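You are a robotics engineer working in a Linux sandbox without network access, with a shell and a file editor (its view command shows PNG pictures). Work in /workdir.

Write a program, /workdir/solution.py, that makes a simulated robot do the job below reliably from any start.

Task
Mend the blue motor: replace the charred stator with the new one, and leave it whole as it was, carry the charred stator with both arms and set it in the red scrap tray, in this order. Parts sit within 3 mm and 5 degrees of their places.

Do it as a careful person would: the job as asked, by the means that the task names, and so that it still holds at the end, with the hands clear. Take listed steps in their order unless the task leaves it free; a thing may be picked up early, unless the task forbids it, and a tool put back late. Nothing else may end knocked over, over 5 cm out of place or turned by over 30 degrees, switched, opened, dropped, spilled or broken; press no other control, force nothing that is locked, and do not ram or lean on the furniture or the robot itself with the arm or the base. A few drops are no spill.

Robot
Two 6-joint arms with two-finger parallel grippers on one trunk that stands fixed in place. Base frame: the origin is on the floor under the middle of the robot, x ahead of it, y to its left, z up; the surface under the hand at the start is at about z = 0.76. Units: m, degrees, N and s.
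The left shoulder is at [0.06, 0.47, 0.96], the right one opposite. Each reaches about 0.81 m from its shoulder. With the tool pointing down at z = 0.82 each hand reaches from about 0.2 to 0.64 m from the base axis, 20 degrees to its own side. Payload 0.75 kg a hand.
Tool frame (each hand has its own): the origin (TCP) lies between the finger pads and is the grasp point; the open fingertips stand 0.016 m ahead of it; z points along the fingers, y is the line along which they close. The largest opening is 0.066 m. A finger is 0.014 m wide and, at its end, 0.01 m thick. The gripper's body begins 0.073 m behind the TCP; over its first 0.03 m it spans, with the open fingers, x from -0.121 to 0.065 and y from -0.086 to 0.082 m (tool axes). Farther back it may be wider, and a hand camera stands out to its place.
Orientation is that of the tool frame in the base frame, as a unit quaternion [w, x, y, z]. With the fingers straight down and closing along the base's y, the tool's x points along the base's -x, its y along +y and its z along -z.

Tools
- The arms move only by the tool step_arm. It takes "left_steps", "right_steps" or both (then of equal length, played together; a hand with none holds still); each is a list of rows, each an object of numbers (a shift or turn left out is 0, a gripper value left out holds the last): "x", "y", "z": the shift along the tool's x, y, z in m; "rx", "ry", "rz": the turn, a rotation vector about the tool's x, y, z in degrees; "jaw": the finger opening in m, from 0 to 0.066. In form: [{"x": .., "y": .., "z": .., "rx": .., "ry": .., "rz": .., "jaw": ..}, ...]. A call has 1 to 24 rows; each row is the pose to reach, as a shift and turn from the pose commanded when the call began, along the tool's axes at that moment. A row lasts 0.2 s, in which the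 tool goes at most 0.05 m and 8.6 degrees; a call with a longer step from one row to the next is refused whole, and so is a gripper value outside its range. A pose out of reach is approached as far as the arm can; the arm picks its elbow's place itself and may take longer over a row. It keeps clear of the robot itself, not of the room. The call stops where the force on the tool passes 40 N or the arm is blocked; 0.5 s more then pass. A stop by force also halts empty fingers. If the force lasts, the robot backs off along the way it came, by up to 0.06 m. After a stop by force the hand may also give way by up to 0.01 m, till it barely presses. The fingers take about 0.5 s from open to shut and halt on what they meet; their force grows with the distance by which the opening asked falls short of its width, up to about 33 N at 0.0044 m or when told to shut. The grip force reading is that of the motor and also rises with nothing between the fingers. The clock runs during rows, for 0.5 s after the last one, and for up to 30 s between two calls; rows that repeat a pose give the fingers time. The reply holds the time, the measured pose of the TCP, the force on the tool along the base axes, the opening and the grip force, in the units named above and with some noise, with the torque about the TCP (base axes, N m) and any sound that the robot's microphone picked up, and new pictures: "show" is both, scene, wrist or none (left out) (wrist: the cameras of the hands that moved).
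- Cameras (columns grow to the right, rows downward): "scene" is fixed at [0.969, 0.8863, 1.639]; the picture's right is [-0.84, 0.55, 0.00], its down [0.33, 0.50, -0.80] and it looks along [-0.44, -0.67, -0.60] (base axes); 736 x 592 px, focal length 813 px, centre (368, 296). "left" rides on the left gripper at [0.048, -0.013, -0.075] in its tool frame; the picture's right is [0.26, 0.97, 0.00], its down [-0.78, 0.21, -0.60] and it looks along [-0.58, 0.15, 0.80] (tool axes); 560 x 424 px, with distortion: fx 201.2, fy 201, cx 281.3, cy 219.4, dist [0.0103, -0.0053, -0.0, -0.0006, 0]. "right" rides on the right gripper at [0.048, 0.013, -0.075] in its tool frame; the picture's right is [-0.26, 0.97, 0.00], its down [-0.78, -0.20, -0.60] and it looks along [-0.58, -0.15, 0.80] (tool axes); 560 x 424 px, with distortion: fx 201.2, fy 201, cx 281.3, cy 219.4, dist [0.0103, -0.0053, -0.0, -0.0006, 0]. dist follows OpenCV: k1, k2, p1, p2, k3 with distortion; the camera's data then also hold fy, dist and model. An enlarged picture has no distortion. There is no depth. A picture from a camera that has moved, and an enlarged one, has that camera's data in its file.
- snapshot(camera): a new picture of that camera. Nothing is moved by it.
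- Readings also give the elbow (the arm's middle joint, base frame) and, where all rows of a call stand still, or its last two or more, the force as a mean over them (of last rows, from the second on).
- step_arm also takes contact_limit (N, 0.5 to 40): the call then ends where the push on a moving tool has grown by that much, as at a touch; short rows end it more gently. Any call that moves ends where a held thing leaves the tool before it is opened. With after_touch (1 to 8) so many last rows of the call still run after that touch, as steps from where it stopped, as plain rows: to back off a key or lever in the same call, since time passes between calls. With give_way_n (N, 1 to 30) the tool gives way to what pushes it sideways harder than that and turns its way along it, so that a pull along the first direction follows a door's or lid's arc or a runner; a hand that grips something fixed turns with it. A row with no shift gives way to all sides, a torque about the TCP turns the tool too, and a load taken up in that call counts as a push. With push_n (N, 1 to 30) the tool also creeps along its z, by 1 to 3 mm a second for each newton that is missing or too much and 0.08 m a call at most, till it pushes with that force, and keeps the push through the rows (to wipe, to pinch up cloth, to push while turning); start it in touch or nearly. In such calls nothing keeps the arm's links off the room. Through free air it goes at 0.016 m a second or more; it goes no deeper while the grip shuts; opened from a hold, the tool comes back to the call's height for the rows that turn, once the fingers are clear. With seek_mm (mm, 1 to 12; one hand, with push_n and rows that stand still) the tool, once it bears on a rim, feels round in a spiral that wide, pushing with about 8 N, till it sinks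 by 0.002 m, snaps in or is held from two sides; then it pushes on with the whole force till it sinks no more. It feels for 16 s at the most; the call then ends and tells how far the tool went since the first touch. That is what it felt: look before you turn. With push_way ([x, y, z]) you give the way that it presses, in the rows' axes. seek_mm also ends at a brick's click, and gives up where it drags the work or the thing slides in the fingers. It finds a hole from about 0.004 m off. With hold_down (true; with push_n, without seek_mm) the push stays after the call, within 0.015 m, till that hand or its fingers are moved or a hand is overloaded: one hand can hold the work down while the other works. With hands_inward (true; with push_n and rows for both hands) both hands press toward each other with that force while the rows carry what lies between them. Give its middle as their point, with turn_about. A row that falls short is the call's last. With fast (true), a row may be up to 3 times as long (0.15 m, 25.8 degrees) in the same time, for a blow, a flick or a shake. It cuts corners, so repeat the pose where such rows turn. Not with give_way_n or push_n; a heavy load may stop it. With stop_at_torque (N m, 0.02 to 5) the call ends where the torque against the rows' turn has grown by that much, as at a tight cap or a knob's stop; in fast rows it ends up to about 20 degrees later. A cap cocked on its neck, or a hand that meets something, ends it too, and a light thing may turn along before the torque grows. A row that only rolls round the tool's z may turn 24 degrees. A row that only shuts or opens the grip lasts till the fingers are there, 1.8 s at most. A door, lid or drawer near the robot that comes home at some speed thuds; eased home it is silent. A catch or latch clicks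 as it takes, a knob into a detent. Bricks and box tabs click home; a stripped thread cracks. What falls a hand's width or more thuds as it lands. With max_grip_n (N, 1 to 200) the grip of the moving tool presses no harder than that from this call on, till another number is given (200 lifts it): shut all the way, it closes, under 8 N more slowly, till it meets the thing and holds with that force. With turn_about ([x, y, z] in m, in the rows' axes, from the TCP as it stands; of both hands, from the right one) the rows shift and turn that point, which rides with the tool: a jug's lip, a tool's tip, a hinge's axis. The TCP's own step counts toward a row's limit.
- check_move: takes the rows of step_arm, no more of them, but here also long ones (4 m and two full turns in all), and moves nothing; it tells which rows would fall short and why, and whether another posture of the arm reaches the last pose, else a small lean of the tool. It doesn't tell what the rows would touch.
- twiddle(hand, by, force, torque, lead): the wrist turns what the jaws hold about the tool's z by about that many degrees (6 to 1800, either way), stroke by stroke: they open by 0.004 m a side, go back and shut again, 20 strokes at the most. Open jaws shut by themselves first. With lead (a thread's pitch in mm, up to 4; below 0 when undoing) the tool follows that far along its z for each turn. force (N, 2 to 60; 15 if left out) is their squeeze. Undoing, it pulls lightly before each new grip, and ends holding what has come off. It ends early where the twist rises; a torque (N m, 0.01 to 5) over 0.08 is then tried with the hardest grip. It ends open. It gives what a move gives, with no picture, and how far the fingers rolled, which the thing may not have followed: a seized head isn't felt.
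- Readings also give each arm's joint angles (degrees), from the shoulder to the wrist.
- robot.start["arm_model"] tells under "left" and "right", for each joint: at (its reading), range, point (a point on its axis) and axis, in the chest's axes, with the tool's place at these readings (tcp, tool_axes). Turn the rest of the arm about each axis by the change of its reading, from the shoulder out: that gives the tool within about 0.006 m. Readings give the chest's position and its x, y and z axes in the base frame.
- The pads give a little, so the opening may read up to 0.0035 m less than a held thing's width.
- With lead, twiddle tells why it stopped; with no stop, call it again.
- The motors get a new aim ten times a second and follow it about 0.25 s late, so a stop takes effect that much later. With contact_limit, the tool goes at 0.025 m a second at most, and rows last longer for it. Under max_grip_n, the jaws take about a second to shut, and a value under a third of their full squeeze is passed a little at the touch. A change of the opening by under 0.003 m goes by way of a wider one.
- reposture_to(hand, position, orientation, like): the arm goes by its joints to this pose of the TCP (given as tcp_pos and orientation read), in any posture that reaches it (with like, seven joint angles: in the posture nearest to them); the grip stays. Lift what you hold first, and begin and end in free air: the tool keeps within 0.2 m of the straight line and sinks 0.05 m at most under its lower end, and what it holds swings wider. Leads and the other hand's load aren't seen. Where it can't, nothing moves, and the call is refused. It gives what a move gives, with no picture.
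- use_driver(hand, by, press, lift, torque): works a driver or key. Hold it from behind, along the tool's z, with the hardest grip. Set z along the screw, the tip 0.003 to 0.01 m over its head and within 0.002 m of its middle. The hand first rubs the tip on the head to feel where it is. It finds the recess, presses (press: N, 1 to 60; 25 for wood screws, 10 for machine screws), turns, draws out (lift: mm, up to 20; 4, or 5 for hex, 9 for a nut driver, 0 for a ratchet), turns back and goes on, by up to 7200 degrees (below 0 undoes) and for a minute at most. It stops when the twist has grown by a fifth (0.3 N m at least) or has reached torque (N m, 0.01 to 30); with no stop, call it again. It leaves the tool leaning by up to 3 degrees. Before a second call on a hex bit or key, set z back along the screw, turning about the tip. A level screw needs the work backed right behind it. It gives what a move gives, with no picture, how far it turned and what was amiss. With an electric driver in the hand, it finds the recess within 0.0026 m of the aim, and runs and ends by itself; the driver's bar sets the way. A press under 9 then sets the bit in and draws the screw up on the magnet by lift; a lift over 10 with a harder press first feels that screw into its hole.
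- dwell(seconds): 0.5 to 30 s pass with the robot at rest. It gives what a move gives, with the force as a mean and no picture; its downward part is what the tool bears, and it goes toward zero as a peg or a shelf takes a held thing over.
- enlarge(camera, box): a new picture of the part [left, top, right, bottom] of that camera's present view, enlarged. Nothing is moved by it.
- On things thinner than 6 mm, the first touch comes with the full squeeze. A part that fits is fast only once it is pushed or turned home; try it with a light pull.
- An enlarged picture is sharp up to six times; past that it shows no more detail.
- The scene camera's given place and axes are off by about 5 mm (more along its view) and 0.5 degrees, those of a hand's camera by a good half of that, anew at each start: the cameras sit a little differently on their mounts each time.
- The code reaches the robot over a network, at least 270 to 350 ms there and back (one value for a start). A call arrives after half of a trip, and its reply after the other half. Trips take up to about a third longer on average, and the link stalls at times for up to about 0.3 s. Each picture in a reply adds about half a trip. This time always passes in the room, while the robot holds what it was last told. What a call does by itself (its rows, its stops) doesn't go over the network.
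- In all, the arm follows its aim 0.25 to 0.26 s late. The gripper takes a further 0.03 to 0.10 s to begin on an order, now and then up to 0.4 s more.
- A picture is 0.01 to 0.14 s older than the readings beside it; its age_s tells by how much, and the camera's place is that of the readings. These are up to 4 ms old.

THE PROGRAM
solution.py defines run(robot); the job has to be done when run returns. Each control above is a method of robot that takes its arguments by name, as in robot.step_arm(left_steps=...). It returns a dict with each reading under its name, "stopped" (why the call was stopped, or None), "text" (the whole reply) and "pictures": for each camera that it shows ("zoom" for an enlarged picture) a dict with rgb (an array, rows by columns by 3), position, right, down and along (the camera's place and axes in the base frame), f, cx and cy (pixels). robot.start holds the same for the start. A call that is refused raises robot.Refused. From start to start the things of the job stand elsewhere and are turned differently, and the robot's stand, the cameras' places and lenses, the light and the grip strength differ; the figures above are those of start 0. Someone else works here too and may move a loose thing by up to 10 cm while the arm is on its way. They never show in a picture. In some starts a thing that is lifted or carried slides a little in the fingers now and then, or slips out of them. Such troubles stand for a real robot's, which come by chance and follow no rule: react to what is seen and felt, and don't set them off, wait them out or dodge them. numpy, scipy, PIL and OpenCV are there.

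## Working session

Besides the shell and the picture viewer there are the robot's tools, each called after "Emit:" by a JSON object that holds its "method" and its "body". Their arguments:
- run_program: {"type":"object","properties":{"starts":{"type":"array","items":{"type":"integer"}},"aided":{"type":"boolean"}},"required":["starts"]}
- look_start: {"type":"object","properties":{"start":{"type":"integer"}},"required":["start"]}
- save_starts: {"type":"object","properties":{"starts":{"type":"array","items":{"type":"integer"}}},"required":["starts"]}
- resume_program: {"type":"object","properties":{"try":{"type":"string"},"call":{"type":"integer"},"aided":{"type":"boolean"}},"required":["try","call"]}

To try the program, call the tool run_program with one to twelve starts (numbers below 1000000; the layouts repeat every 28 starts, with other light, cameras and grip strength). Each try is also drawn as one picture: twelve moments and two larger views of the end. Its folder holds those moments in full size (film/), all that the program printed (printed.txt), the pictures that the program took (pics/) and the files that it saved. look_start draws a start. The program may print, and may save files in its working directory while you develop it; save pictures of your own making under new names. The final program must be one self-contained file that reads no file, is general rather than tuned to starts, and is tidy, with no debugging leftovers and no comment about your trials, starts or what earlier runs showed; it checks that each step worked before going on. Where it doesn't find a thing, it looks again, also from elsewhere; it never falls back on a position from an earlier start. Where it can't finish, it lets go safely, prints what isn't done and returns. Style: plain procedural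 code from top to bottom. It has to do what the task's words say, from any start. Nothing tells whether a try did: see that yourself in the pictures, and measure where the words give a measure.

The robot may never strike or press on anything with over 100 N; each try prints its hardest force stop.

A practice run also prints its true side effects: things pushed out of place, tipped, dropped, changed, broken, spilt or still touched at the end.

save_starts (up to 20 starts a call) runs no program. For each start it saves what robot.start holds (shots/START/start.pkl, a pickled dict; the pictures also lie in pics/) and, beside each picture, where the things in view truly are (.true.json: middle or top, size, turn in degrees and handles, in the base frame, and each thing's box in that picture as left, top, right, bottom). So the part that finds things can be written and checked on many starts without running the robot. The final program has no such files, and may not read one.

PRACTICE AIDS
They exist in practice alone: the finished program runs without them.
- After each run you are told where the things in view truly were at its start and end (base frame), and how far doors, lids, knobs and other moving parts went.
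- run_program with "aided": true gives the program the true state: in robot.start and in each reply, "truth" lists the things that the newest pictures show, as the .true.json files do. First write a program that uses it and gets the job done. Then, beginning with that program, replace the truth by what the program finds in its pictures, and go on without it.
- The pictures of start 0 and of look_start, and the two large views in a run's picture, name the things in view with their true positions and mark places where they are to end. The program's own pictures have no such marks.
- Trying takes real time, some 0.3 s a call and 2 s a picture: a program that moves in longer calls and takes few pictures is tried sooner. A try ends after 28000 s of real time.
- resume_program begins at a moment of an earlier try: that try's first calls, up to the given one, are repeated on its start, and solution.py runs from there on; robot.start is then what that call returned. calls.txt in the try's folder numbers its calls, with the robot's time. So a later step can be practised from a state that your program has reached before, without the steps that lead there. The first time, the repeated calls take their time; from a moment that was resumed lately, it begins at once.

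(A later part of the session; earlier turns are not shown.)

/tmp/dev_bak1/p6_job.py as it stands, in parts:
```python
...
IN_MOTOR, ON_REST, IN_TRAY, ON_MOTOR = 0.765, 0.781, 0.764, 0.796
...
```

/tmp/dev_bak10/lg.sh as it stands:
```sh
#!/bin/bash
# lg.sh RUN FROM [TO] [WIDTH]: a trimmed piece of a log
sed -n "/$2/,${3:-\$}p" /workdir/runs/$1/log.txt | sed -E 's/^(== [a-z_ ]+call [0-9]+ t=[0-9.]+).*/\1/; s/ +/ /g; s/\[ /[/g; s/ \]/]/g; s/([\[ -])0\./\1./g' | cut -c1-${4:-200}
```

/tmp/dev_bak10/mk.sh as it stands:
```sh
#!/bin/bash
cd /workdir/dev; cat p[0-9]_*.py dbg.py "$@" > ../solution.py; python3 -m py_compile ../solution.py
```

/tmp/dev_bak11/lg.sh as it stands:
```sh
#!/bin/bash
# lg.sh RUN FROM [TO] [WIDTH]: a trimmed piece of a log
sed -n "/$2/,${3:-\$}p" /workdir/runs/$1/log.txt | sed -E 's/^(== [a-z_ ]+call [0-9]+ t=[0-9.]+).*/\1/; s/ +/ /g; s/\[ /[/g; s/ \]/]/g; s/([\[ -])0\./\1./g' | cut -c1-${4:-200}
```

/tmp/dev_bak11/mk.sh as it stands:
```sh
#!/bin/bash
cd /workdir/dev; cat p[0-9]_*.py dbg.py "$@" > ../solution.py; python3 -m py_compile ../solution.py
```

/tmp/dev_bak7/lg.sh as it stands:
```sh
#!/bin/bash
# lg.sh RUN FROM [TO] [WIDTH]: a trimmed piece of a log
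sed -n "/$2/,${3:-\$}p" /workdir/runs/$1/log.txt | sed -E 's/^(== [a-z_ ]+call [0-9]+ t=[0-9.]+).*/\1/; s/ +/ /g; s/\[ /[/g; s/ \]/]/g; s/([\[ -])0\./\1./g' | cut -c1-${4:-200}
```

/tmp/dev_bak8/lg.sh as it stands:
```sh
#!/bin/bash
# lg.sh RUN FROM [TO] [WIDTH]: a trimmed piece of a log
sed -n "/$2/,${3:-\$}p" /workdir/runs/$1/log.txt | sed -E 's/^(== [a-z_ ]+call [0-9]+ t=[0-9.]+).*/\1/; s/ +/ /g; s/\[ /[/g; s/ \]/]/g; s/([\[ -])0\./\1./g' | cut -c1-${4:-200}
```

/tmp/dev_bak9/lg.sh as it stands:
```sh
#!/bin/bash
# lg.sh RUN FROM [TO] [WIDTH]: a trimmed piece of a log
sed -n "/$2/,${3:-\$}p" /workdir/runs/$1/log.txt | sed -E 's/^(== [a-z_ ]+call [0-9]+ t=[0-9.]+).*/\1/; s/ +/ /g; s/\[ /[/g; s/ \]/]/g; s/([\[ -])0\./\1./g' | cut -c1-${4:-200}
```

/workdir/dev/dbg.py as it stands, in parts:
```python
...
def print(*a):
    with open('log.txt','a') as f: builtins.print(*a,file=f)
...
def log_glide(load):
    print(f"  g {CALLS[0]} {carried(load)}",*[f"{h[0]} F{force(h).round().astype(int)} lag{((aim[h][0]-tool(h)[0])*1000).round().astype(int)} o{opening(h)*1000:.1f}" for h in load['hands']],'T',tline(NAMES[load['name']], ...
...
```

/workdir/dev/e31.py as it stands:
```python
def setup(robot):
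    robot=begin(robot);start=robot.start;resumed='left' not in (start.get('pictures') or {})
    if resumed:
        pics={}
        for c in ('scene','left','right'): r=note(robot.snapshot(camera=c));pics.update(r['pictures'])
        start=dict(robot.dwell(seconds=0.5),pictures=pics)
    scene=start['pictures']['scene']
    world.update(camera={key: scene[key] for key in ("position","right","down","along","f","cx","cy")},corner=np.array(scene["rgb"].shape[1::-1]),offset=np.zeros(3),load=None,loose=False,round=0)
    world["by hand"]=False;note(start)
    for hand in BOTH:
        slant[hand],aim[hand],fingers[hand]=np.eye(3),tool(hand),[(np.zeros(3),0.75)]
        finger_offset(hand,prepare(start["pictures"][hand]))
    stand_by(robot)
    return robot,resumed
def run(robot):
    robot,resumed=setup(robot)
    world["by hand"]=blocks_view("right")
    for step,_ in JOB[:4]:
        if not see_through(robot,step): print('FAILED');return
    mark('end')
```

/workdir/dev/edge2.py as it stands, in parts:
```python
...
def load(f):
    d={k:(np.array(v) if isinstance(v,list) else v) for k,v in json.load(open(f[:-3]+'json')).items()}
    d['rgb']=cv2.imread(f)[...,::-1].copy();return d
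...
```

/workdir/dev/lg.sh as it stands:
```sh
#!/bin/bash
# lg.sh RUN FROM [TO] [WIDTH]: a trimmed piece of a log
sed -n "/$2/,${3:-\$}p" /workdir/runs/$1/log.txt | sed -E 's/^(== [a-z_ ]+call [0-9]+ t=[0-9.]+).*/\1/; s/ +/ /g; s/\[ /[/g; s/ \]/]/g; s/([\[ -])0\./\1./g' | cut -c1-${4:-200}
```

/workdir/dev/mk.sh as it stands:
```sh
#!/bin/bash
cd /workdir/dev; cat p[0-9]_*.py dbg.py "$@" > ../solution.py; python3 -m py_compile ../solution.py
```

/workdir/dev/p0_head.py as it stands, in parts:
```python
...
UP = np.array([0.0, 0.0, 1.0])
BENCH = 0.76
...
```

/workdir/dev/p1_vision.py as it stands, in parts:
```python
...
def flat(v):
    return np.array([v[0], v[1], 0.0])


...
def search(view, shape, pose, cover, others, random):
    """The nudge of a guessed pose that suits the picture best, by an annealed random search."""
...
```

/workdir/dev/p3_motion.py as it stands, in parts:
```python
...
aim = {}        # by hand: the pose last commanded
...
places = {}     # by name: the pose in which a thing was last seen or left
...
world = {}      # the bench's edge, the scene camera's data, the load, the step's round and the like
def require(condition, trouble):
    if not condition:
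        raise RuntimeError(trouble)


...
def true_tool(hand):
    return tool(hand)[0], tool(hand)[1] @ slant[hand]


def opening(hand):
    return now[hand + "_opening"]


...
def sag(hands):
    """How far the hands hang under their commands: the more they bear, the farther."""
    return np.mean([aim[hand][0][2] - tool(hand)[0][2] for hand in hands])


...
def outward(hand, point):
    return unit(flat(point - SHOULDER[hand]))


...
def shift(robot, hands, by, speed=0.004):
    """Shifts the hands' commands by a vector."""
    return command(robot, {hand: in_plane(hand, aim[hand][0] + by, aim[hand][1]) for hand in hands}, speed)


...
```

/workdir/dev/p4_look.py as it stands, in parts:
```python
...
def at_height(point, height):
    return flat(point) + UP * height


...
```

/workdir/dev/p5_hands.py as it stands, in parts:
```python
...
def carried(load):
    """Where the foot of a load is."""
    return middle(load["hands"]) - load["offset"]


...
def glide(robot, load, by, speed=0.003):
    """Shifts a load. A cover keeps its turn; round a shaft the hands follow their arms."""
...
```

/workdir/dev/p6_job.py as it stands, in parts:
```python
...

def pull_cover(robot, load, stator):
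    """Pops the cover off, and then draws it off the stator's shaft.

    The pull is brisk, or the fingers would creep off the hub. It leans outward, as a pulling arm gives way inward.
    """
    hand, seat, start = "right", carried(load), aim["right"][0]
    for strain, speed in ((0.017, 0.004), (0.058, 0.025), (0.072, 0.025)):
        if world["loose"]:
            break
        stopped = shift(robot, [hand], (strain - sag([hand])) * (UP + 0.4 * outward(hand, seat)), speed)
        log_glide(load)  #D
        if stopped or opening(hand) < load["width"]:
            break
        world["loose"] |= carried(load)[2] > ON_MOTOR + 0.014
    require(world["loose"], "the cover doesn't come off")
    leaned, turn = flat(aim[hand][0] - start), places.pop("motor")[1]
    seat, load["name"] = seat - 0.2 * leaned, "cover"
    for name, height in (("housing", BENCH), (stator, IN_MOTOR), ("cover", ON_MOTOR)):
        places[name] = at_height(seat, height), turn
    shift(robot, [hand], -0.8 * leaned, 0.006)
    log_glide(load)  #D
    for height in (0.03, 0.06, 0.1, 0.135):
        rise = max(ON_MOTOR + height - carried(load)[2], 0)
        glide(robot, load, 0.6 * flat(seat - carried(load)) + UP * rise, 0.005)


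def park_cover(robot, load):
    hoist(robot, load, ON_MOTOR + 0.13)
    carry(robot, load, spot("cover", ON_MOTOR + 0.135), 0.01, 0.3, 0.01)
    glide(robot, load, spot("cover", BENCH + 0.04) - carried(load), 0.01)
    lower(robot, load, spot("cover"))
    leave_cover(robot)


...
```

```bash
cd /workdir; cat > dev/draw.py <<'P'
import re,glob,sys,numpy as np
for pre in sys.argv[1:]:
  for r in sorted(glob.glob(f'/workdir/runs/{pre}*')):
    L=open(r+'/log.txt').read().split('\n');on=False;out=[]
    for l in L:
        if 'heard: pop' in l and not out: on=True;continue
        if not on: continue
        if 'STOP' in l or 'Trouble' in l: out.append('STOP');break
        m=re.search(r'lag\[\s*\S+\s+\S+\s+(-?\d+)\].*top\s+\[(.*?)\] y\S+ t(\d+) \| bott \[(.*?)\]',l)
        if m:
            t,b=(np.array(m[k].split(),float) for k in (2,4));o=b[:2]-[0.06,-0.47];o/=np.linalg.norm(o);d=(t-b)[:2]*1000
            if t[2]>0.925: break
            out.append(f"{t[2]*1000-796:.0f}:{d@o:+.0f},{d@[-o[1],o[0]]:+.0f} t{m[3]} L{m[1]}")
    print(r[14:].replace('start',''),' | '.join(out))
P
python3 dev/draw.py 063 064 072; grep -n "STOP" runs/071_start612/log.txt runs/072_start421/log.txt | cut -c1-170; dev/lg.sh 071_start612 "heard: pop" "/== end/" 150 | sed -n 8,22p; dev/lg.sh 072_start421 "heard: pop" "/== end/" 150 | sed -n 7,10p
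```

```text
063_401 17:+4,-0 t1 L33 | 34:+7,-1 t5 L28 | 57:+3,-1 t4 L30 | 99:+5,-2 t4 L30
063_402 16:+4,-0 t1 L32 | 35:+8,-1 t6 L27 | 57:+3,+0 t4 L29 | 99:+5,-0 t5 L30
063_403 15:+2,-1 t1 L29 | 34:+8,-2 t4 L24 | 56:+2,-1 t4 L28 | 100:+2,+1 t3 L27
063_405 16:+4,-0 t1 L28 | 35:+7,-1 t5 L23 | 56:+3,+0 t5 L25 | 98:+4,+0 t5 L26
063_408 1:+0,+0 t0 L34 | 1:-1,-0 t0 L39 | STOP
063_409 15:+3,-1 t1 L34 | 36:+9,-3 t5 L27 | 56:+3,-1 t5 L31 | 99:+5,-2 t5 L32
063_410 17:+4,-0 t1 L28 | 33:+8,-2 t5 L23 | 57:+3,-1 t4 L25 | 98:+4,-0 t4 L27
063_413 15:+4,+0 t1 L33 | 35:+8,-1 t6 L27 | 55:+3,-1 t6 L31 | 99:+6,+1 t5 L30
063_414 15:+3,+0 t1 L29 | 34:+8,-0 t5 L25 | 57:+1,+0 t4 L26 | 99:+4,-0 t4 L27
063_436 14:+3,+0 t1 L36 | 35:+6,-1 t4 L32 | 58:+2,-0 t4 L34 | 100:+4,-0 t4 L35
063_464 18:+5,-0 t1 L36 | 35:+9,-0 t5 L32 | 57:+3,-1 t5 L35 | 101:+4,-1 t5 L34
063_492 1:+1,-1 t0 L27 | 1:-1,-0 t0 L34 | STOP
064_420 15:+4,-0 t1 L29 | 34:+9,-1 t5 L23 | 55:+1,+0 t4 L26 | 98:+3,+2 t4 L27
064_421 4:+0,+0 t0 L30 | 34:+7,+0 t4 L25 | 56:+3,+0 t4 L28 | 98:+4,+0 t4 L28
064_422 12:+1,+0 t1 L27 | 32:+7,-2 t4 L25 | 56:+3,+0 t3 L28 | 98:+6,-0 t4 L27 | 125:+5,-2 t4 L27
064_423 16:+3,+0 t1 L28 | 34:+8,-0 t5 L23 | 56:+1,+0 t4 L26 | 98:+3,+2 t4 L27
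064_424 12:+3,+0 t1 L28 | 35:+7,-1 t5 L23 | 57:+3,+0 t4 L26 | 100:+6,+0 t4 L26
064_425 15:+3,+0 t1 L34 | 35:+9,-1 t4 L29 | 56:+2,-1 t4 L33 | 99:+5,+1 t4 L33
064_426 15:+4,+0 t1 L29 | 34:+9,-2 t6 L24 | 56:+3,+0 t5 L26 | 98:+6,+0 t5 L27
064_427 16:+3,+0 t1 L29 | 35:+9,-1 t6 L23 | 55:+2,-1 t5 L27 | 98:+4,+0 t5 L28
064_441 15:+3,+1 t1 L33 | 34:+7,-1 t5 L28 | 55:+2,-0 t5 L31 | 99:+5,+3 t5 L31
064_443 22:+6,+1 t2 L33 | 35:+9,-0 t5 L27 | 57:+3,+0 t5 L29 | 99:+4,-0 t5 L29
064_458 16:+3,+1 t1 L33 | 35:+7,-2 t6 L27 | 55:+3,+0 t5 L31 | 99:+6,-1 t5 L31
064_470 17:+4,-0 t1 L28 | 34:+8,-2 t5 L22 | 56:+2,-1 t5 L25 | 99:+3,-1 t4 L25
072_401 31:+12,-1 t1 L26 | 30:+1,-1 t0 L27 | 30:+1,-2 t3 L27 | 55:-1,-2 t3 L31 | 99:+2,-2 t3 L31
072_421 27:+10,-1 t2 L29 | 33:+2,-1 t1 L24 | 35:+2,-1 t3 L22 | 52:-3,-2 t2 L28 | 98:+1,-2 t3 L27
072_436 39:+14,-2 t1 L19 | 27:-1,-2 t0 L31 | 30:-0,-2 t3 L31 | 56:-1,-2 t2 L36 | 76:-5,-2 t1 L60 | 114:+3,-4 t1 L81 | STOP
072_443 30:+9,-1 t6 L28 | 31:-1,-1 t5 L27 | 31:-0,-2 t3 L26 | 54:-4,+0 t3 L31 | 99:-1,-1 t3 L31
072_458 30:+11,-1 t0 L28 | 31:+0,-1 t0 L27 | 32:+0,-1 t3 L26 | 56:-1,-2 t3 L30 | 100:+1,-2 t3 L30
072_464 35:+12,-1 t0 L22 | 27:-1,-0 t0 L30 | 29:-2,-1 t2 L30 | 55:-4,-2 t2 L34 | 78:-6,-3 t1 L56 | 114:+2,-4 t0 L76 | STOP
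072_471 31:+12,-1 t1 L27 | 33:+0,+0 t0 L26 | 32:+1,-1 t2 L26 | 56:-1,-0 t2 L30 | 98:-1,-1 t2 L31
072_473 29:+11,-1 t1 L29 | 35:+1,+0 t0 L23 | 36:+0,-1 t3 L22 | 53:-5,-1 t2 L27 | 98:-1,-0 t2 L28
072_492 34:+12,-1 t1 L23 | 27:-1,-0 t1 L30 | 30:-0,-2 t3 L30 | 56:-1,-2 t3 L35 | 78:-6,-3 t1 L58 | 109:+2,-4 t0 L83 | STOP
072_604 34:+12,-1 t0 L23 | 28:-2,-1 t0 L30 | 31:-1,-1 t2 L29 | 57:-3,-3 t2 L33 | 100:-1,-1 t2 L34
072_612 25:+11,+1 t2 L32 | 33:+3,+0 t1 L24 | 34:+2,-1 t2 L23 | 56:-2,-1 t2 L26 | 98:+1,+1 t2 L28
072_616 27:+11,+1 t1 L30 | 34:+1,+0 t0 L23 | 34:-1,-1 t2 L23 | 53:-4,+0 t1 L27 | 99:-1,+2 t1 L27
 g 71 [.5019 -.3786 .9424] r F[-2 0 -5] lag[4 2 16] o42.2 T top [.5 -.383 .942] y-92 t3 | bott [.437 -.149 .76] y-92 t0
 g 72 [.5027 -.3795 .8099] r F[0 0 1] lag[3 3 6] o42.2 T top [.502 -.385 .809] y-93 t3 | bott [.437 -.149 .76] y-92 t0
 g 73 [.5017 -.3785 .7853] r F[1 -1 1] lag[4 2 5] o42.2 T top [.501 -.384 .784] y-93 t2 | bott [.437 -.149 .76] y-92 t0
 g 74 [.5023 -.3788 .7635] r F[1 0 2] lag[3 1 5] o42.2 T top [.501 -.385 .762] y-93 t1 | bott [.437 -.149 .76] y-92 t0
 g 75 [.5036 -.3786 .7613] r F[-2 -2 8] lag[2 1 1] o42.2 T top [.502 -.384 .76] y-94 t0 | bott [.437 -.149 .76] y-92 t0
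 g 76 [.5048 -.3782 .7616] r F[-6 -1 16] lag[0 0 -5] o42.2 T top [.503 -.384 .76] y-94 t0 | bott [.437 -.149 .76] y-92 t0
 g 77 [.5053 -.3781 .7615] r F[-11 -1 21] lag[-3 -1 -11] o42.6 T top [.503 -.384 .76] y-93 t0 | bott [.437 -.149 .76] y-92 t0
== open_motor call 79 t=314.9
 V 19 c82 scene cover 1.29 [.5075 -.3789 .7602] lean [.1 -.1]
 FOUND cover [.5073 -.3791 .76] y-92.5 t0.1 T top [.503 -.384 .76] y-94 t0
 V 20 c83 scene housing 1.22 [.4422 -.1458 .7616] lean [.1 -.1]
 FOUND housing [.4404 -.1467 .76] y-91.5 t0.1 T bott [.437 -.149 .76] y-92 t0
== end call 83 t=319.5
 g 90 [.441 -.138 .9297] r F[2 1 -8] lag[2 3 28] o42.4 T top [.44 -.14 .927] y-88 t3 | bott [.437 -.141 .76] y-84 t0
 g 92 [.5017 -.3771 .9441] r F[-6 0 -7] lag[4 1 15] o42.4 T top [.499 -.379 .94] y-88 t3 | bott [.437 -.141 .76] y-84 t0
 g 93 [.5057 -.3787 .8105] r F[1 1 1] lag[3 1 5] o42.4 T top [.502 -.38 .807] y-87 t3 | bott [.437 -.141 .76] y-84 t0
 g 94 [.5046 -.3783 .7854] r F[1 0 0] lag[2 1 5] o42.4 T top [.5 -.379 .782] y-87 t2 | bott [.437 -.141 .76] y-84 t0
```

```bash
cd /workdir/dev; cat > /tmp/e.py <<'P'
s=open('p6_job.py').read()
a=s.index('def pull_cover');b=s.index('def park_cover')
s=s[:a]+'''def pull_cover(robot, load, stator):
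    """Pops the cover off, and then draws it off the stator's shaft, easing off where it catches.

    The pull is brisk, or the fingers would creep off the hub. It leans outward, as a pulling arm gives way inward.
    """
    hand, seat = "right", carried(load)
    start, away, load["turn"] = aim[hand][0], outward(hand, seat), true_tool(hand)[1]
    for strain, speed in ((0.017, 0.004), (0.058, 0.025), (0.072, 0.025)):
        if world["loose"]:
            break
        stopped = shift(robot, [hand], (strain - sag([hand])) * (UP + 0.4 * away), speed)
        log_glide(load)  #D
        if stopped or opening(hand) < load["width"]:
            break
        world["loose"] |= carried(load)[2] > ON_MOTOR + 0.014
    require(world["loose"], "the cover doesn't come off")
    load["name"], turn = "cover", places.pop("motor")[1]
    for name, height in (("housing", BENCH), (stator, IN_MOTOR), ("cover", ON_MOTOR)):
        places[name] = at_height(seat, height), turn
    shift(robot, [hand], 0.7 * flat(start - aim[hand][0]), 0.006)
    log_glide(load)  #D
    for _ in range(10):
        if carried(load)[2] > ON_MOTOR + 0.12:
            break
        rise = -0.025 if sag([hand]) > 0.048 else 0.03
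        glide(robot, load, 0.6 * flat(seat + 0.003 * away - carried(load)) + UP * rise, 0.005)


'''+s[b:]
open('p6_job.py','w').write(s)
P
python3 /tmp/e.py; cd ..; dev/mk.sh e31.py
```

```text
(no output)
```

Emit:
{"method": "run_program", "body": {"starts": [492,464,436,473,458,443,616,421,408,403], "aided": true}}

```text
start 492: the program ran to its end; ended at 190 s after 110 calls; force stops 0; side effects: none; picture: runs/073_start492/film.png
truly, at the start (base frame, m): blue fan bottom cover middle [0.585, -0.268, 0.778], turned -109.0 degrees; new stator middle [0.571, -0.017, 0.853], turned -76.0 degrees; blue fan top cover middle [0.585, -0.268, 0.818], turned -109.0 degrees; charred stator middle [0.585, -0.268, 0.837], turned -109.0 degrees; scrap top [0.616, 0.275, 0.764], turned -92.0 degrees; stator rest middle [0.571, -0.017, 0.775], turned -76.0 degrees; red scrap tray middle [0.616, 0.275, 0.777], turned -92.0 degrees; black cone middle [0.56, -0.83, 0.778], turned -90.0 degrees
truly, at the end (base frame, m): blue fan bottom cover middle [0.526, -0.113, 0.778], turned -109.0 degrees; new stator middle [0.632, 0.034, 0.853], turned -74.0 degrees; blue fan rotor ring middle [0.526, -0.113, 0.793], turned -109.0 degrees; blue fan top cover middle [0.602, -0.356, 0.782], turned -108.0 degrees; charred stator middle [0.526, -0.113, 0.837], turned -109.0 degrees; scrap top [0.617, 0.315, 0.764], turned -91.0 degrees; red scrap tray middle [0.617, 0.315, 0.777], turned -91.0 degrees
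truly, parts that move: tare key slides from 0 (shut) to 2 (open) mm: -0 at the start, -0 to -0 on the way, -0 at the end; turn counter turns from 0 (shut) to 360 (open) degrees: 0 at the start, 0 to 0 on the way, 0 at the end

start 464: the program ran to its end; ended at 237 s after 145 calls; force stops 0; side effects: none; picture: runs/073_start464/film.png
truly, at the start (base frame, m): blue fan bottom cover middle [0.585, -0.268, 0.778], turned -109.0 degrees; new stator middle [0.571, -0.017, 0.853], turned -76.0 degrees; blue fan top cover middle [0.585, -0.268, 0.818], turned -109.0 degrees; charred stator middle [0.585, -0.268, 0.837], turned -109.0 degrees; scrap top [0.616, 0.275, 0.764], turned -92.0 degrees; stator rest middle [0.571, -0.017, 0.775], turned -76.0 degrees
truly, at the end (base frame, m): blue fan bottom cover middle [0.527, -0.11, 0.778], turned -108.0 degrees; new stator middle [0.631, 0.034, 0.853], turned -73.0 degrees; blue fan rotor ring middle [0.527, -0.11, 0.793], turned -108.0 degrees; blue fan top cover middle [0.602, -0.352, 0.782], turned -107.0 degrees; charred stator middle [0.527, -0.11, 0.837], turned -108.0 degrees; scrap top [0.615, 0.313, 0.764], turned -92.0 degrees; red scrap tray middle [0.615, 0.313, 0.777], turned -92.0 degrees
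truly, parts that move: tare key slides from 0 (shut) to 2 (open) mm: -0 at the start, -0 to -0 on the way, -0 at the end; turn counter turns from 0 (shut) to 360 (open) degrees: 0 at the start, 0 to 0 on the way, 0 at the end

start 436: the program ran to its end; ended at 180 s after 103 calls; force stops 0; side effects: none; picture: runs/073_start436/film.png
truly, at the start (base frame, m): blue fan bottom cover middle [0.585, -0.268, 0.778], turned -109.0 degrees; new stator middle [0.571, -0.017, 0.853], turned -76.0 degrees; blue fan top cover middle [0.585, -0.268, 0.818], turned -109.0 degrees; charred stator middle [0.585, -0.268, 0.837], turned -109.0 degrees; scrap top [0.616, 0.275, 0.764], turned -92.0 degrees; stator rest middle [0.571, -0.017, 0.775], turned -76.0 degrees; red scrap tray middle [0.616, 0.275, 0.777], turned -92.0 degrees
truly, at the end (base frame, m): blue fan bottom cover middle [0.526, -0.114, 0.778], turned -107.0 degrees; new stator middle [0.627, 0.026, 0.853], turned -72.0 degrees; blue fan rotor ring middle [0.526, -0.114, 0.793], turned -107.0 degrees; blue fan top cover middle [0.605, -0.353, 0.782], turned -106.0 degrees; charred stator middle [0.526, -0.114, 0.837], turned -107.0 degrees; scrap top [0.616, 0.312, 0.764], turned -92.0 degrees; red scrap tray middle [0.616, 0.312, 0.777], turned -92.0 degrees
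truly, parts that move: tare key slides from 0 (shut) to 2 (open) mm: -0 at the start, -0 to -0 on the way, -0 at the end; turn counter turns from 0 (shut) to 360 (open) degrees: 0 at the start, 0 to 0 on the way, 0 at the end

start 473: the program ran to its end; ended at 138 s after 82 calls; force stops 0; side effects: none; picture: runs/073_start473/film.png
truly, at the start (base frame, m): blue fan bottom cover middle [0.501, -0.182, 0.778], turned -81.0 degrees; new stator middle [0.529, 0.039, 0.853], turned -78.0 degrees; blue fan top cover middle [0.501, -0.182, 0.818], turned -81.0 degrees; charred stator middle [0.501, -0.182, 0.837], turned -81.0 degrees; scrap top [0.54, 0.283, 0.764], turned -98.0 degrees; stator rest middle [0.529, 0.039, 0.775], turned -78.0 degrees; grey fan top cover middle [0.758, -0.378, 0.833], turned 130.0 degrees; tare key middle [0.704, -0.142, 0.781], slid to -0.0 (shut 0.0, open 0.002); grey fan stator middle [0.758, -0.378, 0.853], turned 130.0 degrees; grey fan bottom cover middle [0.758, -0.378, 0.794], turned 130.0 degrees; red scrap tray middle [0.54, 0.283, 0.777], turned -98.0 degrees
truly, at the end (base frame, m): blue fan bottom cover middle [0.441, -0.14, 0.778], turned -75.0 degrees; new stator middle [0.559, 0.006, 0.853], turned -77.0 degrees; blue fan rotor ring middle [0.441, -0.14, 0.793], turned -75.0 degrees; blue fan top cover middle [0.504, -0.375, 0.782], turned -75.0 degrees; charred stator middle [0.441, -0.14, 0.837], turned -76.0 degrees; scrap top [0.54, 0.283, 0.764], turned -98.0 degrees; red scrap tray middle [0.54, 0.283, 0.777], turned -98.0 degrees
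truly, parts that move: tare key slides from 0 (shut) to 2 (open) mm: -0 at the start, -0 to -0 on the way, -0 at the end; turn counter turns from 0 (shut) to 360 (open) degrees: 0 at the start, 0 to 0 on the way, 0 at the end; combination pliers handle turns from 0 (shut) to 32 (open) degrees: 0 at the start, 0 to 0 on the way, 0 at the end

start 458: the program ran to its end; ended at 178 s after 104 calls; force stops 0; side effects: none; picture: runs/073_start458/film.png
truly, at the start (base frame, m): blue fan bottom cover middle [0.551, -0.234, 0.778], turned -95.0 degrees; new stator middle [0.53, 0.024, 0.853], turned -94.0 degrees; blue fan top cover middle [0.551, -0.234, 0.818], turned -95.0 degrees; charred stator middle [0.551, -0.234, 0.837], turned -95.0 degrees; scrap top [0.592, 0.274, 0.764], turned -88.0 degrees; stator rest middle [0.53, 0.024, 0.775], turned -94.0 degrees; red scrap tray middle [0.592, 0.274, 0.777], turned -88.0 degrees
truly, at the end (base frame, m): blue fan bottom cover middle [0.49, -0.123, 0.778], turned -90.0 degrees; new stator middle [0.593, 0.024, 0.853], turned -97.0 degrees; blue fan rotor ring middle [0.49, -0.123, 0.793], turned -90.0 degrees; blue fan top cover middle [0.556, -0.367, 0.782], turned -91.0 degrees; charred stator middle [0.49, -0.123, 0.837], turned -90.0 degrees; scrap top [0.591, 0.303, 0.764], turned -87.0 degrees; red scrap tray middle [0.591, 0.303, 0.777], turned -87.0 degrees
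truly, parts that move: tare key slides from 0 (shut) to 2 (open) mm: -0 at the start, -0 to -0 on the way, -0 at the end; turn counter turns from 0 (shut) to 360 (open) degrees: 0 at the start, 0 to 0 on the way, 0 at the end

start 443: the program ran to its end; ended at 218 s after 132 calls; force stops 0; side effects: none; picture: runs/073_start443/film.png
truly, at the start (base frame, m): blue fan bottom cover middle [0.537, -0.216, 0.778], turned -91.0 degrees; new stator middle [0.585, 0.0, 0.853], turned -89.0 degrees; blue fan top cover middle [0.537, -0.216, 0.818], turned -91.0 degrees; charred stator middle [0.537, -0.216, 0.837], turned -91.0 degrees; scrap top [0.552, 0.241, 0.764], turned -91.0 degrees; stator rest middle [0.585, 0.0, 0.775], turned -89.0 degrees; red scrap tray middle [0.552, 0.241, 0.777], turned -91.0 degrees; wire brush middle [0.735, 0.12, 0.78], turned 87.0 degrees
truly, at the end (base frame, m): blue fan bottom cover middle [0.486, -0.135, 0.778], turned -88.0 degrees; new stator middle [0.585, 0.004, 0.853], turned -91.0 degrees; blue fan rotor ring middle [0.486, -0.135, 0.793], turned -88.0 degrees; blue fan top cover middle [0.556, -0.367, 0.782], turned -121.0 degrees; charred stator middle [0.485, -0.135, 0.837], turned -88.0 degrees; scrap top [0.551, 0.289, 0.764], turned -91.0 degrees; red scrap tray middle [0.551, 0.289, 0.777], turned -91.0 degrees
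truly, parts that move: tare key slides from 0 (shut) to 2 (open) mm: -0 at the start, -0 to -0 on the way, -0 at the end

start 616: the program ran to its end; ended at 184 s after 111 calls; force stops 0; side effects: none; picture: runs/073_start616/film.png
truly, at the start (base frame, m): blue fan bottom cover middle [0.511, -0.281, 0.778], turned -90.0 degrees; new stator middle [0.509, 0.032, 0.853], turned -55.0 degrees; blue fan top cover middle [0.511, -0.281, 0.818], turned -90.0 degrees; charred stator middle [0.511, -0.281, 0.837], turned -90.0 degrees; scrap top [0.544, 0.28, 0.764], turned -85.0 degrees; stator rest middle [0.509, 0.032, 0.775], turned -55.0 degrees; red scrap tray middle [0.544, 0.28, 0.777], turned -85.0 degrees; wire brush middle [0.685, 0.17, 0.78], turned 87.0 degrees; grey fan top cover middle [0.758, -0.378, 0.833], turned 130.0 degrees; grey fan stator middle [0.758, -0.378, 0.853], turned 130.0 degrees
truly, at the end (base frame, m): blue fan bottom cover middle [0.433, -0.147, 0.778], turned -87.0 degrees; new stator middle [0.547, -0.002, 0.853], turned -56.0 degrees; blue fan rotor ring middle [0.433, -0.147, 0.793], turned -87.0 degrees; blue fan top cover middle [0.5, -0.381, 0.782], turned -87.0 degrees; charred stator middle [0.433, -0.147, 0.837], turned -87.0 degrees; scrap top [0.544, 0.28, 0.764], turned -85.0 degrees; red scrap tray middle [0.544, 0.28, 0.777], turned -85.0 degrees
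truly, parts that move: tare key slides from 0 (shut) to 2 (open) mm: -0 at the start, -0 to -0 on the way, -0 at the end; turn counter turns from 0 (shut) to 360 (open) degrees: 0 at the start, 0 to 0 on the way, 0 at the end

start 421: the program ran to its end; ended at 172 s after 102 calls; force stops 0; side effects: none; picture: runs/073_start421/film.png
truly, at the start (base frame, m): blue fan bottom cover middle [0.521, -0.183, 0.778], turned -88.0 degrees; new stator middle [0.529, 0.028, 0.853], turned -81.0 degrees; blue fan top cover middle [0.521, -0.183, 0.818], turned -88.0 degrees; charred stator middle [0.521, -0.183, 0.837], turned -88.0 degrees; scrap top [0.508, 0.23, 0.764], turned -91.0 degrees; stator rest middle [0.529, 0.028, 0.775], turned -81.0 degrees; red scrap tray middle [0.508, 0.23, 0.777], turned -91.0 degrees; tare key middle [0.704, -0.142, 0.781], slid to -0.0 (shut 0.0, open 0.002)
truly, at the end (base frame, m): blue fan bottom cover middle [0.433, -0.134, 0.778], turned -85.0 degrees; new stator middle [0.555, 0.004, 0.853], turned -78.0 degrees; blue fan rotor ring middle [0.433, -0.134, 0.793], turned -85.0 degrees; blue fan top cover middle [0.503, -0.382, 0.782], turned -85.0 degrees; charred stator middle [0.433, -0.134, 0.837], turned -85.0 degrees; scrap top [0.507, 0.272, 0.764], turned -92.0 degrees; red scrap tray middle [0.507, 0.272, 0.777], turned -92.0 degrees
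truly, parts that move: tare key slides from 0 (shut) to 2 (open) mm: -0 at the start, -0 to -0 on the way, -0 at the end; turn counter turns from 0 (shut) to 360 (open) degrees: 0 at the start, 0 to 0 on the way, 0 at the end

start 408: the program ran to its end; ended at 175 s after 102 calls; force stops 0; side effects: none; picture: runs/073_start408/film.png
truly, at the start (base frame, m): blue fan bottom cover middle [0.585, -0.268, 0.778], turned -109.0 degrees; new stator middle [0.571, -0.017, 0.853], turned -76.0 degrees; blue fan top cover middle [0.585, -0.268, 0.818], turned -109.0 degrees; charred stator middle [0.585, -0.268, 0.837], turned -109.0 degrees; scrap top [0.616, 0.275, 0.764], turned -92.0 degrees; stator rest middle [0.571, -0.017, 0.775], turned -76.0 degrees; black cone middle [0.56, -0.83, 0.778], turned -90.0 degrees
truly, at the end (base frame, m): blue fan bottom cover middle [0.526, -0.105, 0.778], turned -107.0 degrees; new stator middle [0.635, 0.038, 0.853], turned -72.0 degrees; blue fan rotor ring middle [0.526, -0.105, 0.793], turned -107.0 degrees; blue fan top cover middle [0.603, -0.355, 0.782], turned -107.0 degrees; charred stator middle [0.525, -0.105, 0.837], turned -108.0 degrees; scrap top [0.617, 0.311, 0.764], turned -92.0 degrees; red scrap tray middle [0.617, 0.311, 0.777], turned -92.0 degrees
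truly, parts that move: tare key slides from 0 (shut) to 2 (open) mm: -0 at the start, -0 to -0 on the way, -0 at the end; turn counter turns from 0 (shut) to 360 (open) degrees: 0 at the start, 0 to 0 on the way, 0 at the end

start 403: the program ran to its end; ended at 180 s after 99 calls; force stops 0; side effects: none; picture: runs/073_start403/film.png
truly, at the start (base frame, m): blue fan bottom cover middle [0.509, -0.346, 0.778], turned -91.0 degrees; new stator middle [0.524, -0.048, 0.853], turned -117.0 degrees; blue fan top cover middle [0.509, -0.346, 0.818], turned -91.0 degrees; charred stator middle [0.509, -0.346, 0.837], turned -91.0 degrees; scrap top [0.51, 0.207, 0.764], turned -87.0 degrees; stator rest middle [0.524, -0.048, 0.775], turned -117.0 degrees; red scrap tray middle [0.51, 0.207, 0.777], turned -87.0 degrees
truly, at the end (base frame, m): blue fan bottom cover middle [0.441, -0.141, 0.778], turned -90.0 degrees; new stator middle [0.559, 0.003, 0.853], turned -111.0 degrees; blue fan rotor ring middle [0.441, -0.141, 0.793], turned -90.0 degrees; blue fan top cover middle [0.502, -0.378, 0.782], turned -91.0 degrees; charred stator middle [0.441, -0.141, 0.837], turned -90.0 degrees; scrap top [0.51, 0.275, 0.764], turned -88.0 degrees; red scrap tray middle [0.51, 0.275, 0.777], turned -88.0 degrees
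truly, parts that move: tare key slides from 0 (shut) to 2 (open) mm: -0 at the start, -0 to -0 on the way, -0 at the end; turn counter turns from 0 (shut) to 360 (open) degrees: 0 at the start, 0 to 0 on the way, 0 at the end
```

```bash
cd /workdir; python3 dev/draw.py 073; grep -E "Trouble|STOP|FAILED" runs/073*/log.txt | cut -c1-170
```

```text
073_403 27:+11,+1 t2 L31 | 34:+4,+0 t1 L24 | 62:+6,+1 t2 L26 | 89:+9,-1 t2 L29 | 119:+9,-0 t2 L29
073_408 37:+12,-2 t1 L21 | 28:+1,-1 t0 L30 | 54:+4,-0 t2 L34 | 82:+4,-2 t2 L37 | 112:+7,-3 t3 L35
073_421 27:+11,-0 t1 L30 | 32:+4,-1 t1 L25 | 62:+7,-1 t3 L25 | 88:+6,-1 t3 L28 | 118:+9,-2 t3 L28
073_436 37:+12,-2 t0 L21 | 26:+1,-1 t1 L32 | 54:+5,-2 t2 L34 | 82:+6,-2 t2 L36 | 112:+8,-4 t2 L36
073_443 31:+9,-1 t7 L28 | 30:+1,-1 t6 L29 | 59:+5,-0 t3 L29 | 86:+5,-0 t1 L32 | STOP
073_458 33:+13,-0 t0 L25 | 30:+2,-1 t0 L27 | 57:+4,-0 t3 L31 | 87:+4,-5 t4 L32 | 116:+7,-3 t3 L33
073_464 36:+13,-1 t0 L21 | 27:+2,-1 t0 L31 | 56:+5,-2 t3 L32 | 82:+5,-3 t3 L35 | 113:+8,-3 t3 L35
073_473 28:+11,+0 t1 L29 | 33:+3,+0 t0 L24 | 63:+6,-1 t3 L24 | 89:+3,-3 t2 L28 | 119:+6,-1 t2 L28
073_492 37:+12,-1 t1 L21 | 27:+1,+0 t1 L31 | 55:+4,-1 t2 L33 | 82:+5,-1 t5 L36 | 112:+8,-3 t5 L36
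073_616 1:+0,+0 t0 L23 | 1:-1,-0 t0 L23 | 1:-1,-0 t0 L53 | STOP
runs/073_start443/log.txt:   STOP 141.8 stopped in row 7 (right hand): the held thing left the tool; the commanded pose is now the measured one
runs/073_start443/log.txt:Trouble: the cover slipped out of the fingers
runs/073_start616/log.txt:Trouble: the cover slipped out of the fingers
```

```bash
cd /workdir; dev/lg.sh 073_start616 "== pop" "/== end/" 170 | grep -v -E "^ V|fingers|^down" | head -32;  dev/lg.sh 073_start443 "== pop" "/== end/" 170 | grep -v -E "^ V|fingers r|^down" | head -16
```

```text
== pop call 62 t=96.5
 g 63 [.4302 -.1437 .7976] r F[-5 -3 -8] lag[7 6 17] o42.4 T top [.435 -.145 .796] y-88 t0 | bott [.435 -.145 .76] y-88 t0
 TEXT 99.9 heard: pop
 g 64 [.4435 -.1309 .8321] r F[0 1 -4] lag[6 4 23] o10.7 T top [.434 -.146 .797] y-88 t0 | bott [.434 -.146 .76] y-88 t0
 g 65 [.436 -.1377 .8324] r F[12 10 -2] lag[2 1 23] o10.7 T top [.427 -.153 .797] y-88 t0 | bott [.428 -.152 .76] y-88 t0
 g 66 [.4323 -.1421 .8325] r F[23 19 -18] lag[5 4 53] o10.7 T top [.423 -.156 .797] y-88 t0 | bott [.424 -.155 .76] y-88 t0
== open_motor call 69 t=109.3
 FOUND cover [.4062 -.15 .76] y-91.0 t0.0 T top [.421 -.157 .797] y-87 t0
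 FOUND motor [.4161 -.1562 .796] y-87.5 t0.2 T top [.421 -.157 .797] y-87 t0
 TEXT 129.1 heard: snap
hub r t=133.2 p=[.4242 -.151 .8435] a=[-11 -1 -6] F=[-9 -8 20] o=0.0424 lag=[-1 -1 -11] w=47 20.1
 FOUND gripped motor [.4169 -.1563 .796] y-87.5 t0.2 T top [.421 -.157 .796] y-87 t0
slide r t=139.0 p=[.434 -.1427 .8434] a=[-10 -1 -6] F=[-12 -10 6] o=0.0424 lag=[6 4 5] w=51 [.4404 -.1384 .8436]
slide r t=140.2 p=[.4377 -.1396 .8434] a=[-11 -2 -6] F=[-12 -9 9] o=0.0424 lag=[7 4 5] w=50 [.4404 -.1384 .8436]
== pop call 90 t=141.2
 g 91 [.428 -.1471 .7962] r F[-6 -5 -10] lag[6 5 17] o42.4 T top [.432 -.148 .796] y-87 t0 | bott [.432 -.148 .76] y-87 t0
 TEXT 144.0 heard: pop
 g 92 [.4387 -.1378 .8309] r F[-9 -6 -6] lag[8 7 23] o42.4 T top [.442 -.139 .831] y-87 t1 | bott [.433 -.147 .76] y-87 t0
 g 93 [.4315 -.1444 .8303] r F[9 6 -6] lag[4 4 24] o42.4 T top [.435 -.145 .83] y-87 t0 | bott [.433 -.147 .76] y-87 t0
 g 94 [.4318 -.1439 .857] r F[4 4 -7] lag[4 4 27] o42.4 T top [.436 -.144 .857] y-87 t2 | bott [.433 -.147 .76] y-87 t0
 g 95 [.4331 -.1426 .8861] r F[1 1 -9] lag[4 4 28] o42.4 T top [.437 -.142 .886] y-86 t2 | bott [.433 -.147 .76] y-87 t0
 g 96 [.4333 -.1423 .9151] r F[0 0 -9] lag[4 4 29] o42.4 T top [.437 -.142 .915] y-86 t2 | bott [.433 -.147 .76] y-87 t0
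 g 97 [.4352 -.1406 .9464] r F[0 0 -9] lag[2 2 28] o42.4 T top [.439 -.14 .946] y-86 t2 | bott [.433 -.147 .76] y-87 t0
 g 99 [.4949 -.3793 .9524] r F[4 0 -5] lag[1 1 18] o42.4 T top [.5 -.377 .949] y-86 t5 | bott [.433 -.147 .76] y-87 t0
 g 100 [.493 -.3803 .8116] r F[-1 0 -1] lag[2 2 6] o42.4 T top [.5 -.38 .808] y-87 t5 | bott [.433 -.147 .76] y-87 t0
 g 101 [.4908 -.3803 .7868] r F[-4 -1 -2] lag[5 2 6] o42.4 T top [.497 -.38 .783] y-87 t3 | bott [.433 -.147 .76] y-87 t0
 g 102 [.494 -.38 .7646] r F[0 -1 3] lag[4 2 4] o42.4 T top [.499 -.381 .761] y-87 t1 | bott [.433 -.147 .76] y-87 t0
 g 103 [.4956 -.38 .7628] r F[-2 -2 10] lag[2 2 0] o42.4 T top [.501 -.381 .76] y-87 t0 | bott [.433 -.147 .76] y-87 t0
 g 104 [.4961 -.3796 .76] r F[-6 -3 12] lag[0 1 -3] o42.2 T top [.501 -.381 .76] y-87 t0 | bott [.433 -.147 .76] y-87 t0
 g 105 [.4964 -.3796 .7593] r F[-9 -2 22] lag[-1 1 -8] o42.5 T top [.501 -.381 .76] y-87 t0 | bott [.433 -.147 .76] y-87 t0
== open_motor call 107 t=177.5
 FOUND cover [.4958 -.3789 .76] y-87.0 t0.1 T top [.5 -.381 .76] y-87 t0
== pop call 84 t=129.9
 g 85 [.4808 -.135 .7963] r F[-5 -4 -6] lag[7 6 17] o42.4 T top [.486 -.135 .796] y-88 t0 | bott [.486 -.135 .76] y-88 t0
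 TEXT 132.8 heard: pop
 g 86 [.4906 -.1272 .8267] r F[-8 -6 -6] lag[10 8 28] o42.4 T top [.494 -.13 .827] y-87 t7 | bott [.486 -.135 .76] y-88 t0
 g 87 [.4842 -.1323 .8258] r F[9 6 -6] lag[4 4 29] o42.4 T top [.487 -.135 .826] y-87 t6 | bott [.486 -.135 .76] y-88 t0
 g 88 [.4857 -.1309 .8557] r F[7 5 -7] lag[4 3 29] o42.4 T top [.49 -.132 .855] y-89 t3 | bott [.486 -.135 .76] y-88 t0
 g 89 [.4856 -.1308 .8822] r F[1 2 -8] lag[5 3 32] o42.4 T top [.49 -.132 .882] y-89 t1 | bott [.486 -.135 .76] y-88 t0
 STOP 141.8 stopped in row 7 (right hand): the held thing left the tool; the commanded pose is now the measured one
 g 90 [.4888 -.1294 .9205] r F[2 2 2] lag[0 0 0] o0.0 T top [.488 -.134 .87] y-89 t17 | bott [.486 -.135 .76] y-88 t0
Trouble: the cover slipped out of the fingers
== open_motor call 93 t=146.6
 FOUND cover [.4863 -.1334 .8766] y-1.8 t18.4 T top [.488 -.134 .87] y-89 t17
rescue 30
hub r t=181.6 p=[.491 -.1305 .9193] a=[-12 -3 1] F=[6 5 0] o=0.0431 lag=[1 3 19] w=61 23.9
 g 116 [.4945 -.1264 .9096] r F[-5 -3 -6] lag[3 2 21] o43.1 T top [.491 -.13 .907] y-88 t18 | bott [.486 -.135 .76] y-88 t0
 g 117 [.4961 -.1272 .9143] r F[-1 -1 -6] lag[1 3 25] o43.1 T top [.493 -.132 .912] y-89 t18 | bott [.486 -.135 .76] y-88 t0
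```

```bash
cd /workdir; grep -n "def pull_cover" -A70 dev/p6_job.py
```

```text
77:def pull_cover(robot, load, stator):
78-    """Pops the cover off, and then draws it off the stator's shaft, easing off where it catches.
79-
80-    The pull is brisk, or the fingers would creep off the hub. It leans outward, as a pulling arm gives way inward.
81-    """
82-    hand, seat = "right", carried(load)
83-    start, away, load["turn"] = aim[hand][0], outward(hand, seat), true_tool(hand)[1]
84-    for strain, speed in ((0.017, 0.004), (0.058, 0.025), (0.072, 0.025)):
85-        if world["loose"]:
86-            break
87-        stopped = shift(robot, [hand], (strain - sag([hand])) * (UP + 0.4 * away), speed)
88-        log_glide(load)  #D
89-        if stopped or opening(hand) < load["width"]:
90-            break
91-        world["loose"] |= carried(load)[2] > ON_MOTOR + 0.014
92-    require(world["loose"], "the cover doesn't come off")
93-    load["name"], turn = "cover", places.pop("motor")[1]
94-    for name, height in (("housing", BENCH), (stator, IN_MOTOR), ("cover", ON_MOTOR)):
95-        places[name] = at_height(seat, height), turn
96-    shift(robot, [hand], 0.7 * flat(start - aim[hand][0]), 0.006)
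97-    log_glide(load)  #D
98-    for _ in range(10):
99-        if carried(load)[2] > ON_MOTOR + 0.12:
100-            break
101-        rise = -0.025 if sag([hand]) > 0.048 else 0.03
102-        glide(robot, load, 0.6 * flat(seat + 0.003 * away - carried(load)) + UP * rise, 0.005)
103-
104-
105-def park_cover(robot, load):
106-    hoist(robot, load, ON_MOTOR + 0.13)
107-    carry(robot, load, spot("cover", ON_MOTOR + 0.135), 0.01, 0.3, 0.01)
108-    glide(robot, load, spot("cover", BENCH + 0.04) - carried(load), 0.01)
109-    lower(robot, load, spot("cover"))
110-    leave_cover(robot)
111-
112-
113-def rescue_cover(robot):
114-    """Picks the cover up from where it has fallen, levels it and lays it aside."""
115-    cover, pitch = places["cover"], hub_pitch(places["cover"])
116-    print("rescue", pitch)  #D
117-    load = take_cover(robot, "cover", pitch, bearing("right", cover[0]))
118-    glide(robot, load, 0.04 * unit(cover[1][:, 2] + UP))
119-    hoist(robot, load, ON_MOTOR + 0.12)
120-    load["turn"] = facing("right", carried(load), pitch)[1]
121-    glide(robot, load, UP * 0.02)
122-    hoist(robot, load, ON_MOTOR + 0.135)
123-    load["turn"] = facing("right", spot("cover"), pitch)[1]
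124-    park_cover(robot, load)
125-
126-
127-def join_up(stator):
128-    """From here on the cover, the housing and the stator between them are one thing."""
129-    places["motor"] = places.pop("cover")
130-    world["holes"] = yaw_of(places.pop("housing"))
131-    del places[stator]
132-
133-
134-def find_cover(robot, stator):
135-    """The loose cover's pose, or None if it is on the housing, round that stator."""
136-    if "cover" in places:
137-        cover = find(robot, "cover", BENCH)
138-        if not lies_firm(cover) or gap(cover[0], places["housing"][0]) > 0.03:
139-            return cover
140-        join_up(stator)
141-
142-
143-def open_motor(robot):
144-    """Drags the motor between the arms, pulls its cover off and lays that aside."""
145-    cover = find_cover(robot, "charred stator")
146-    if cover and lies_firm(cover) and gap(cover[0], spot("cover")) < 0.07:
147-        find(robot, "housing", BENCH)
```

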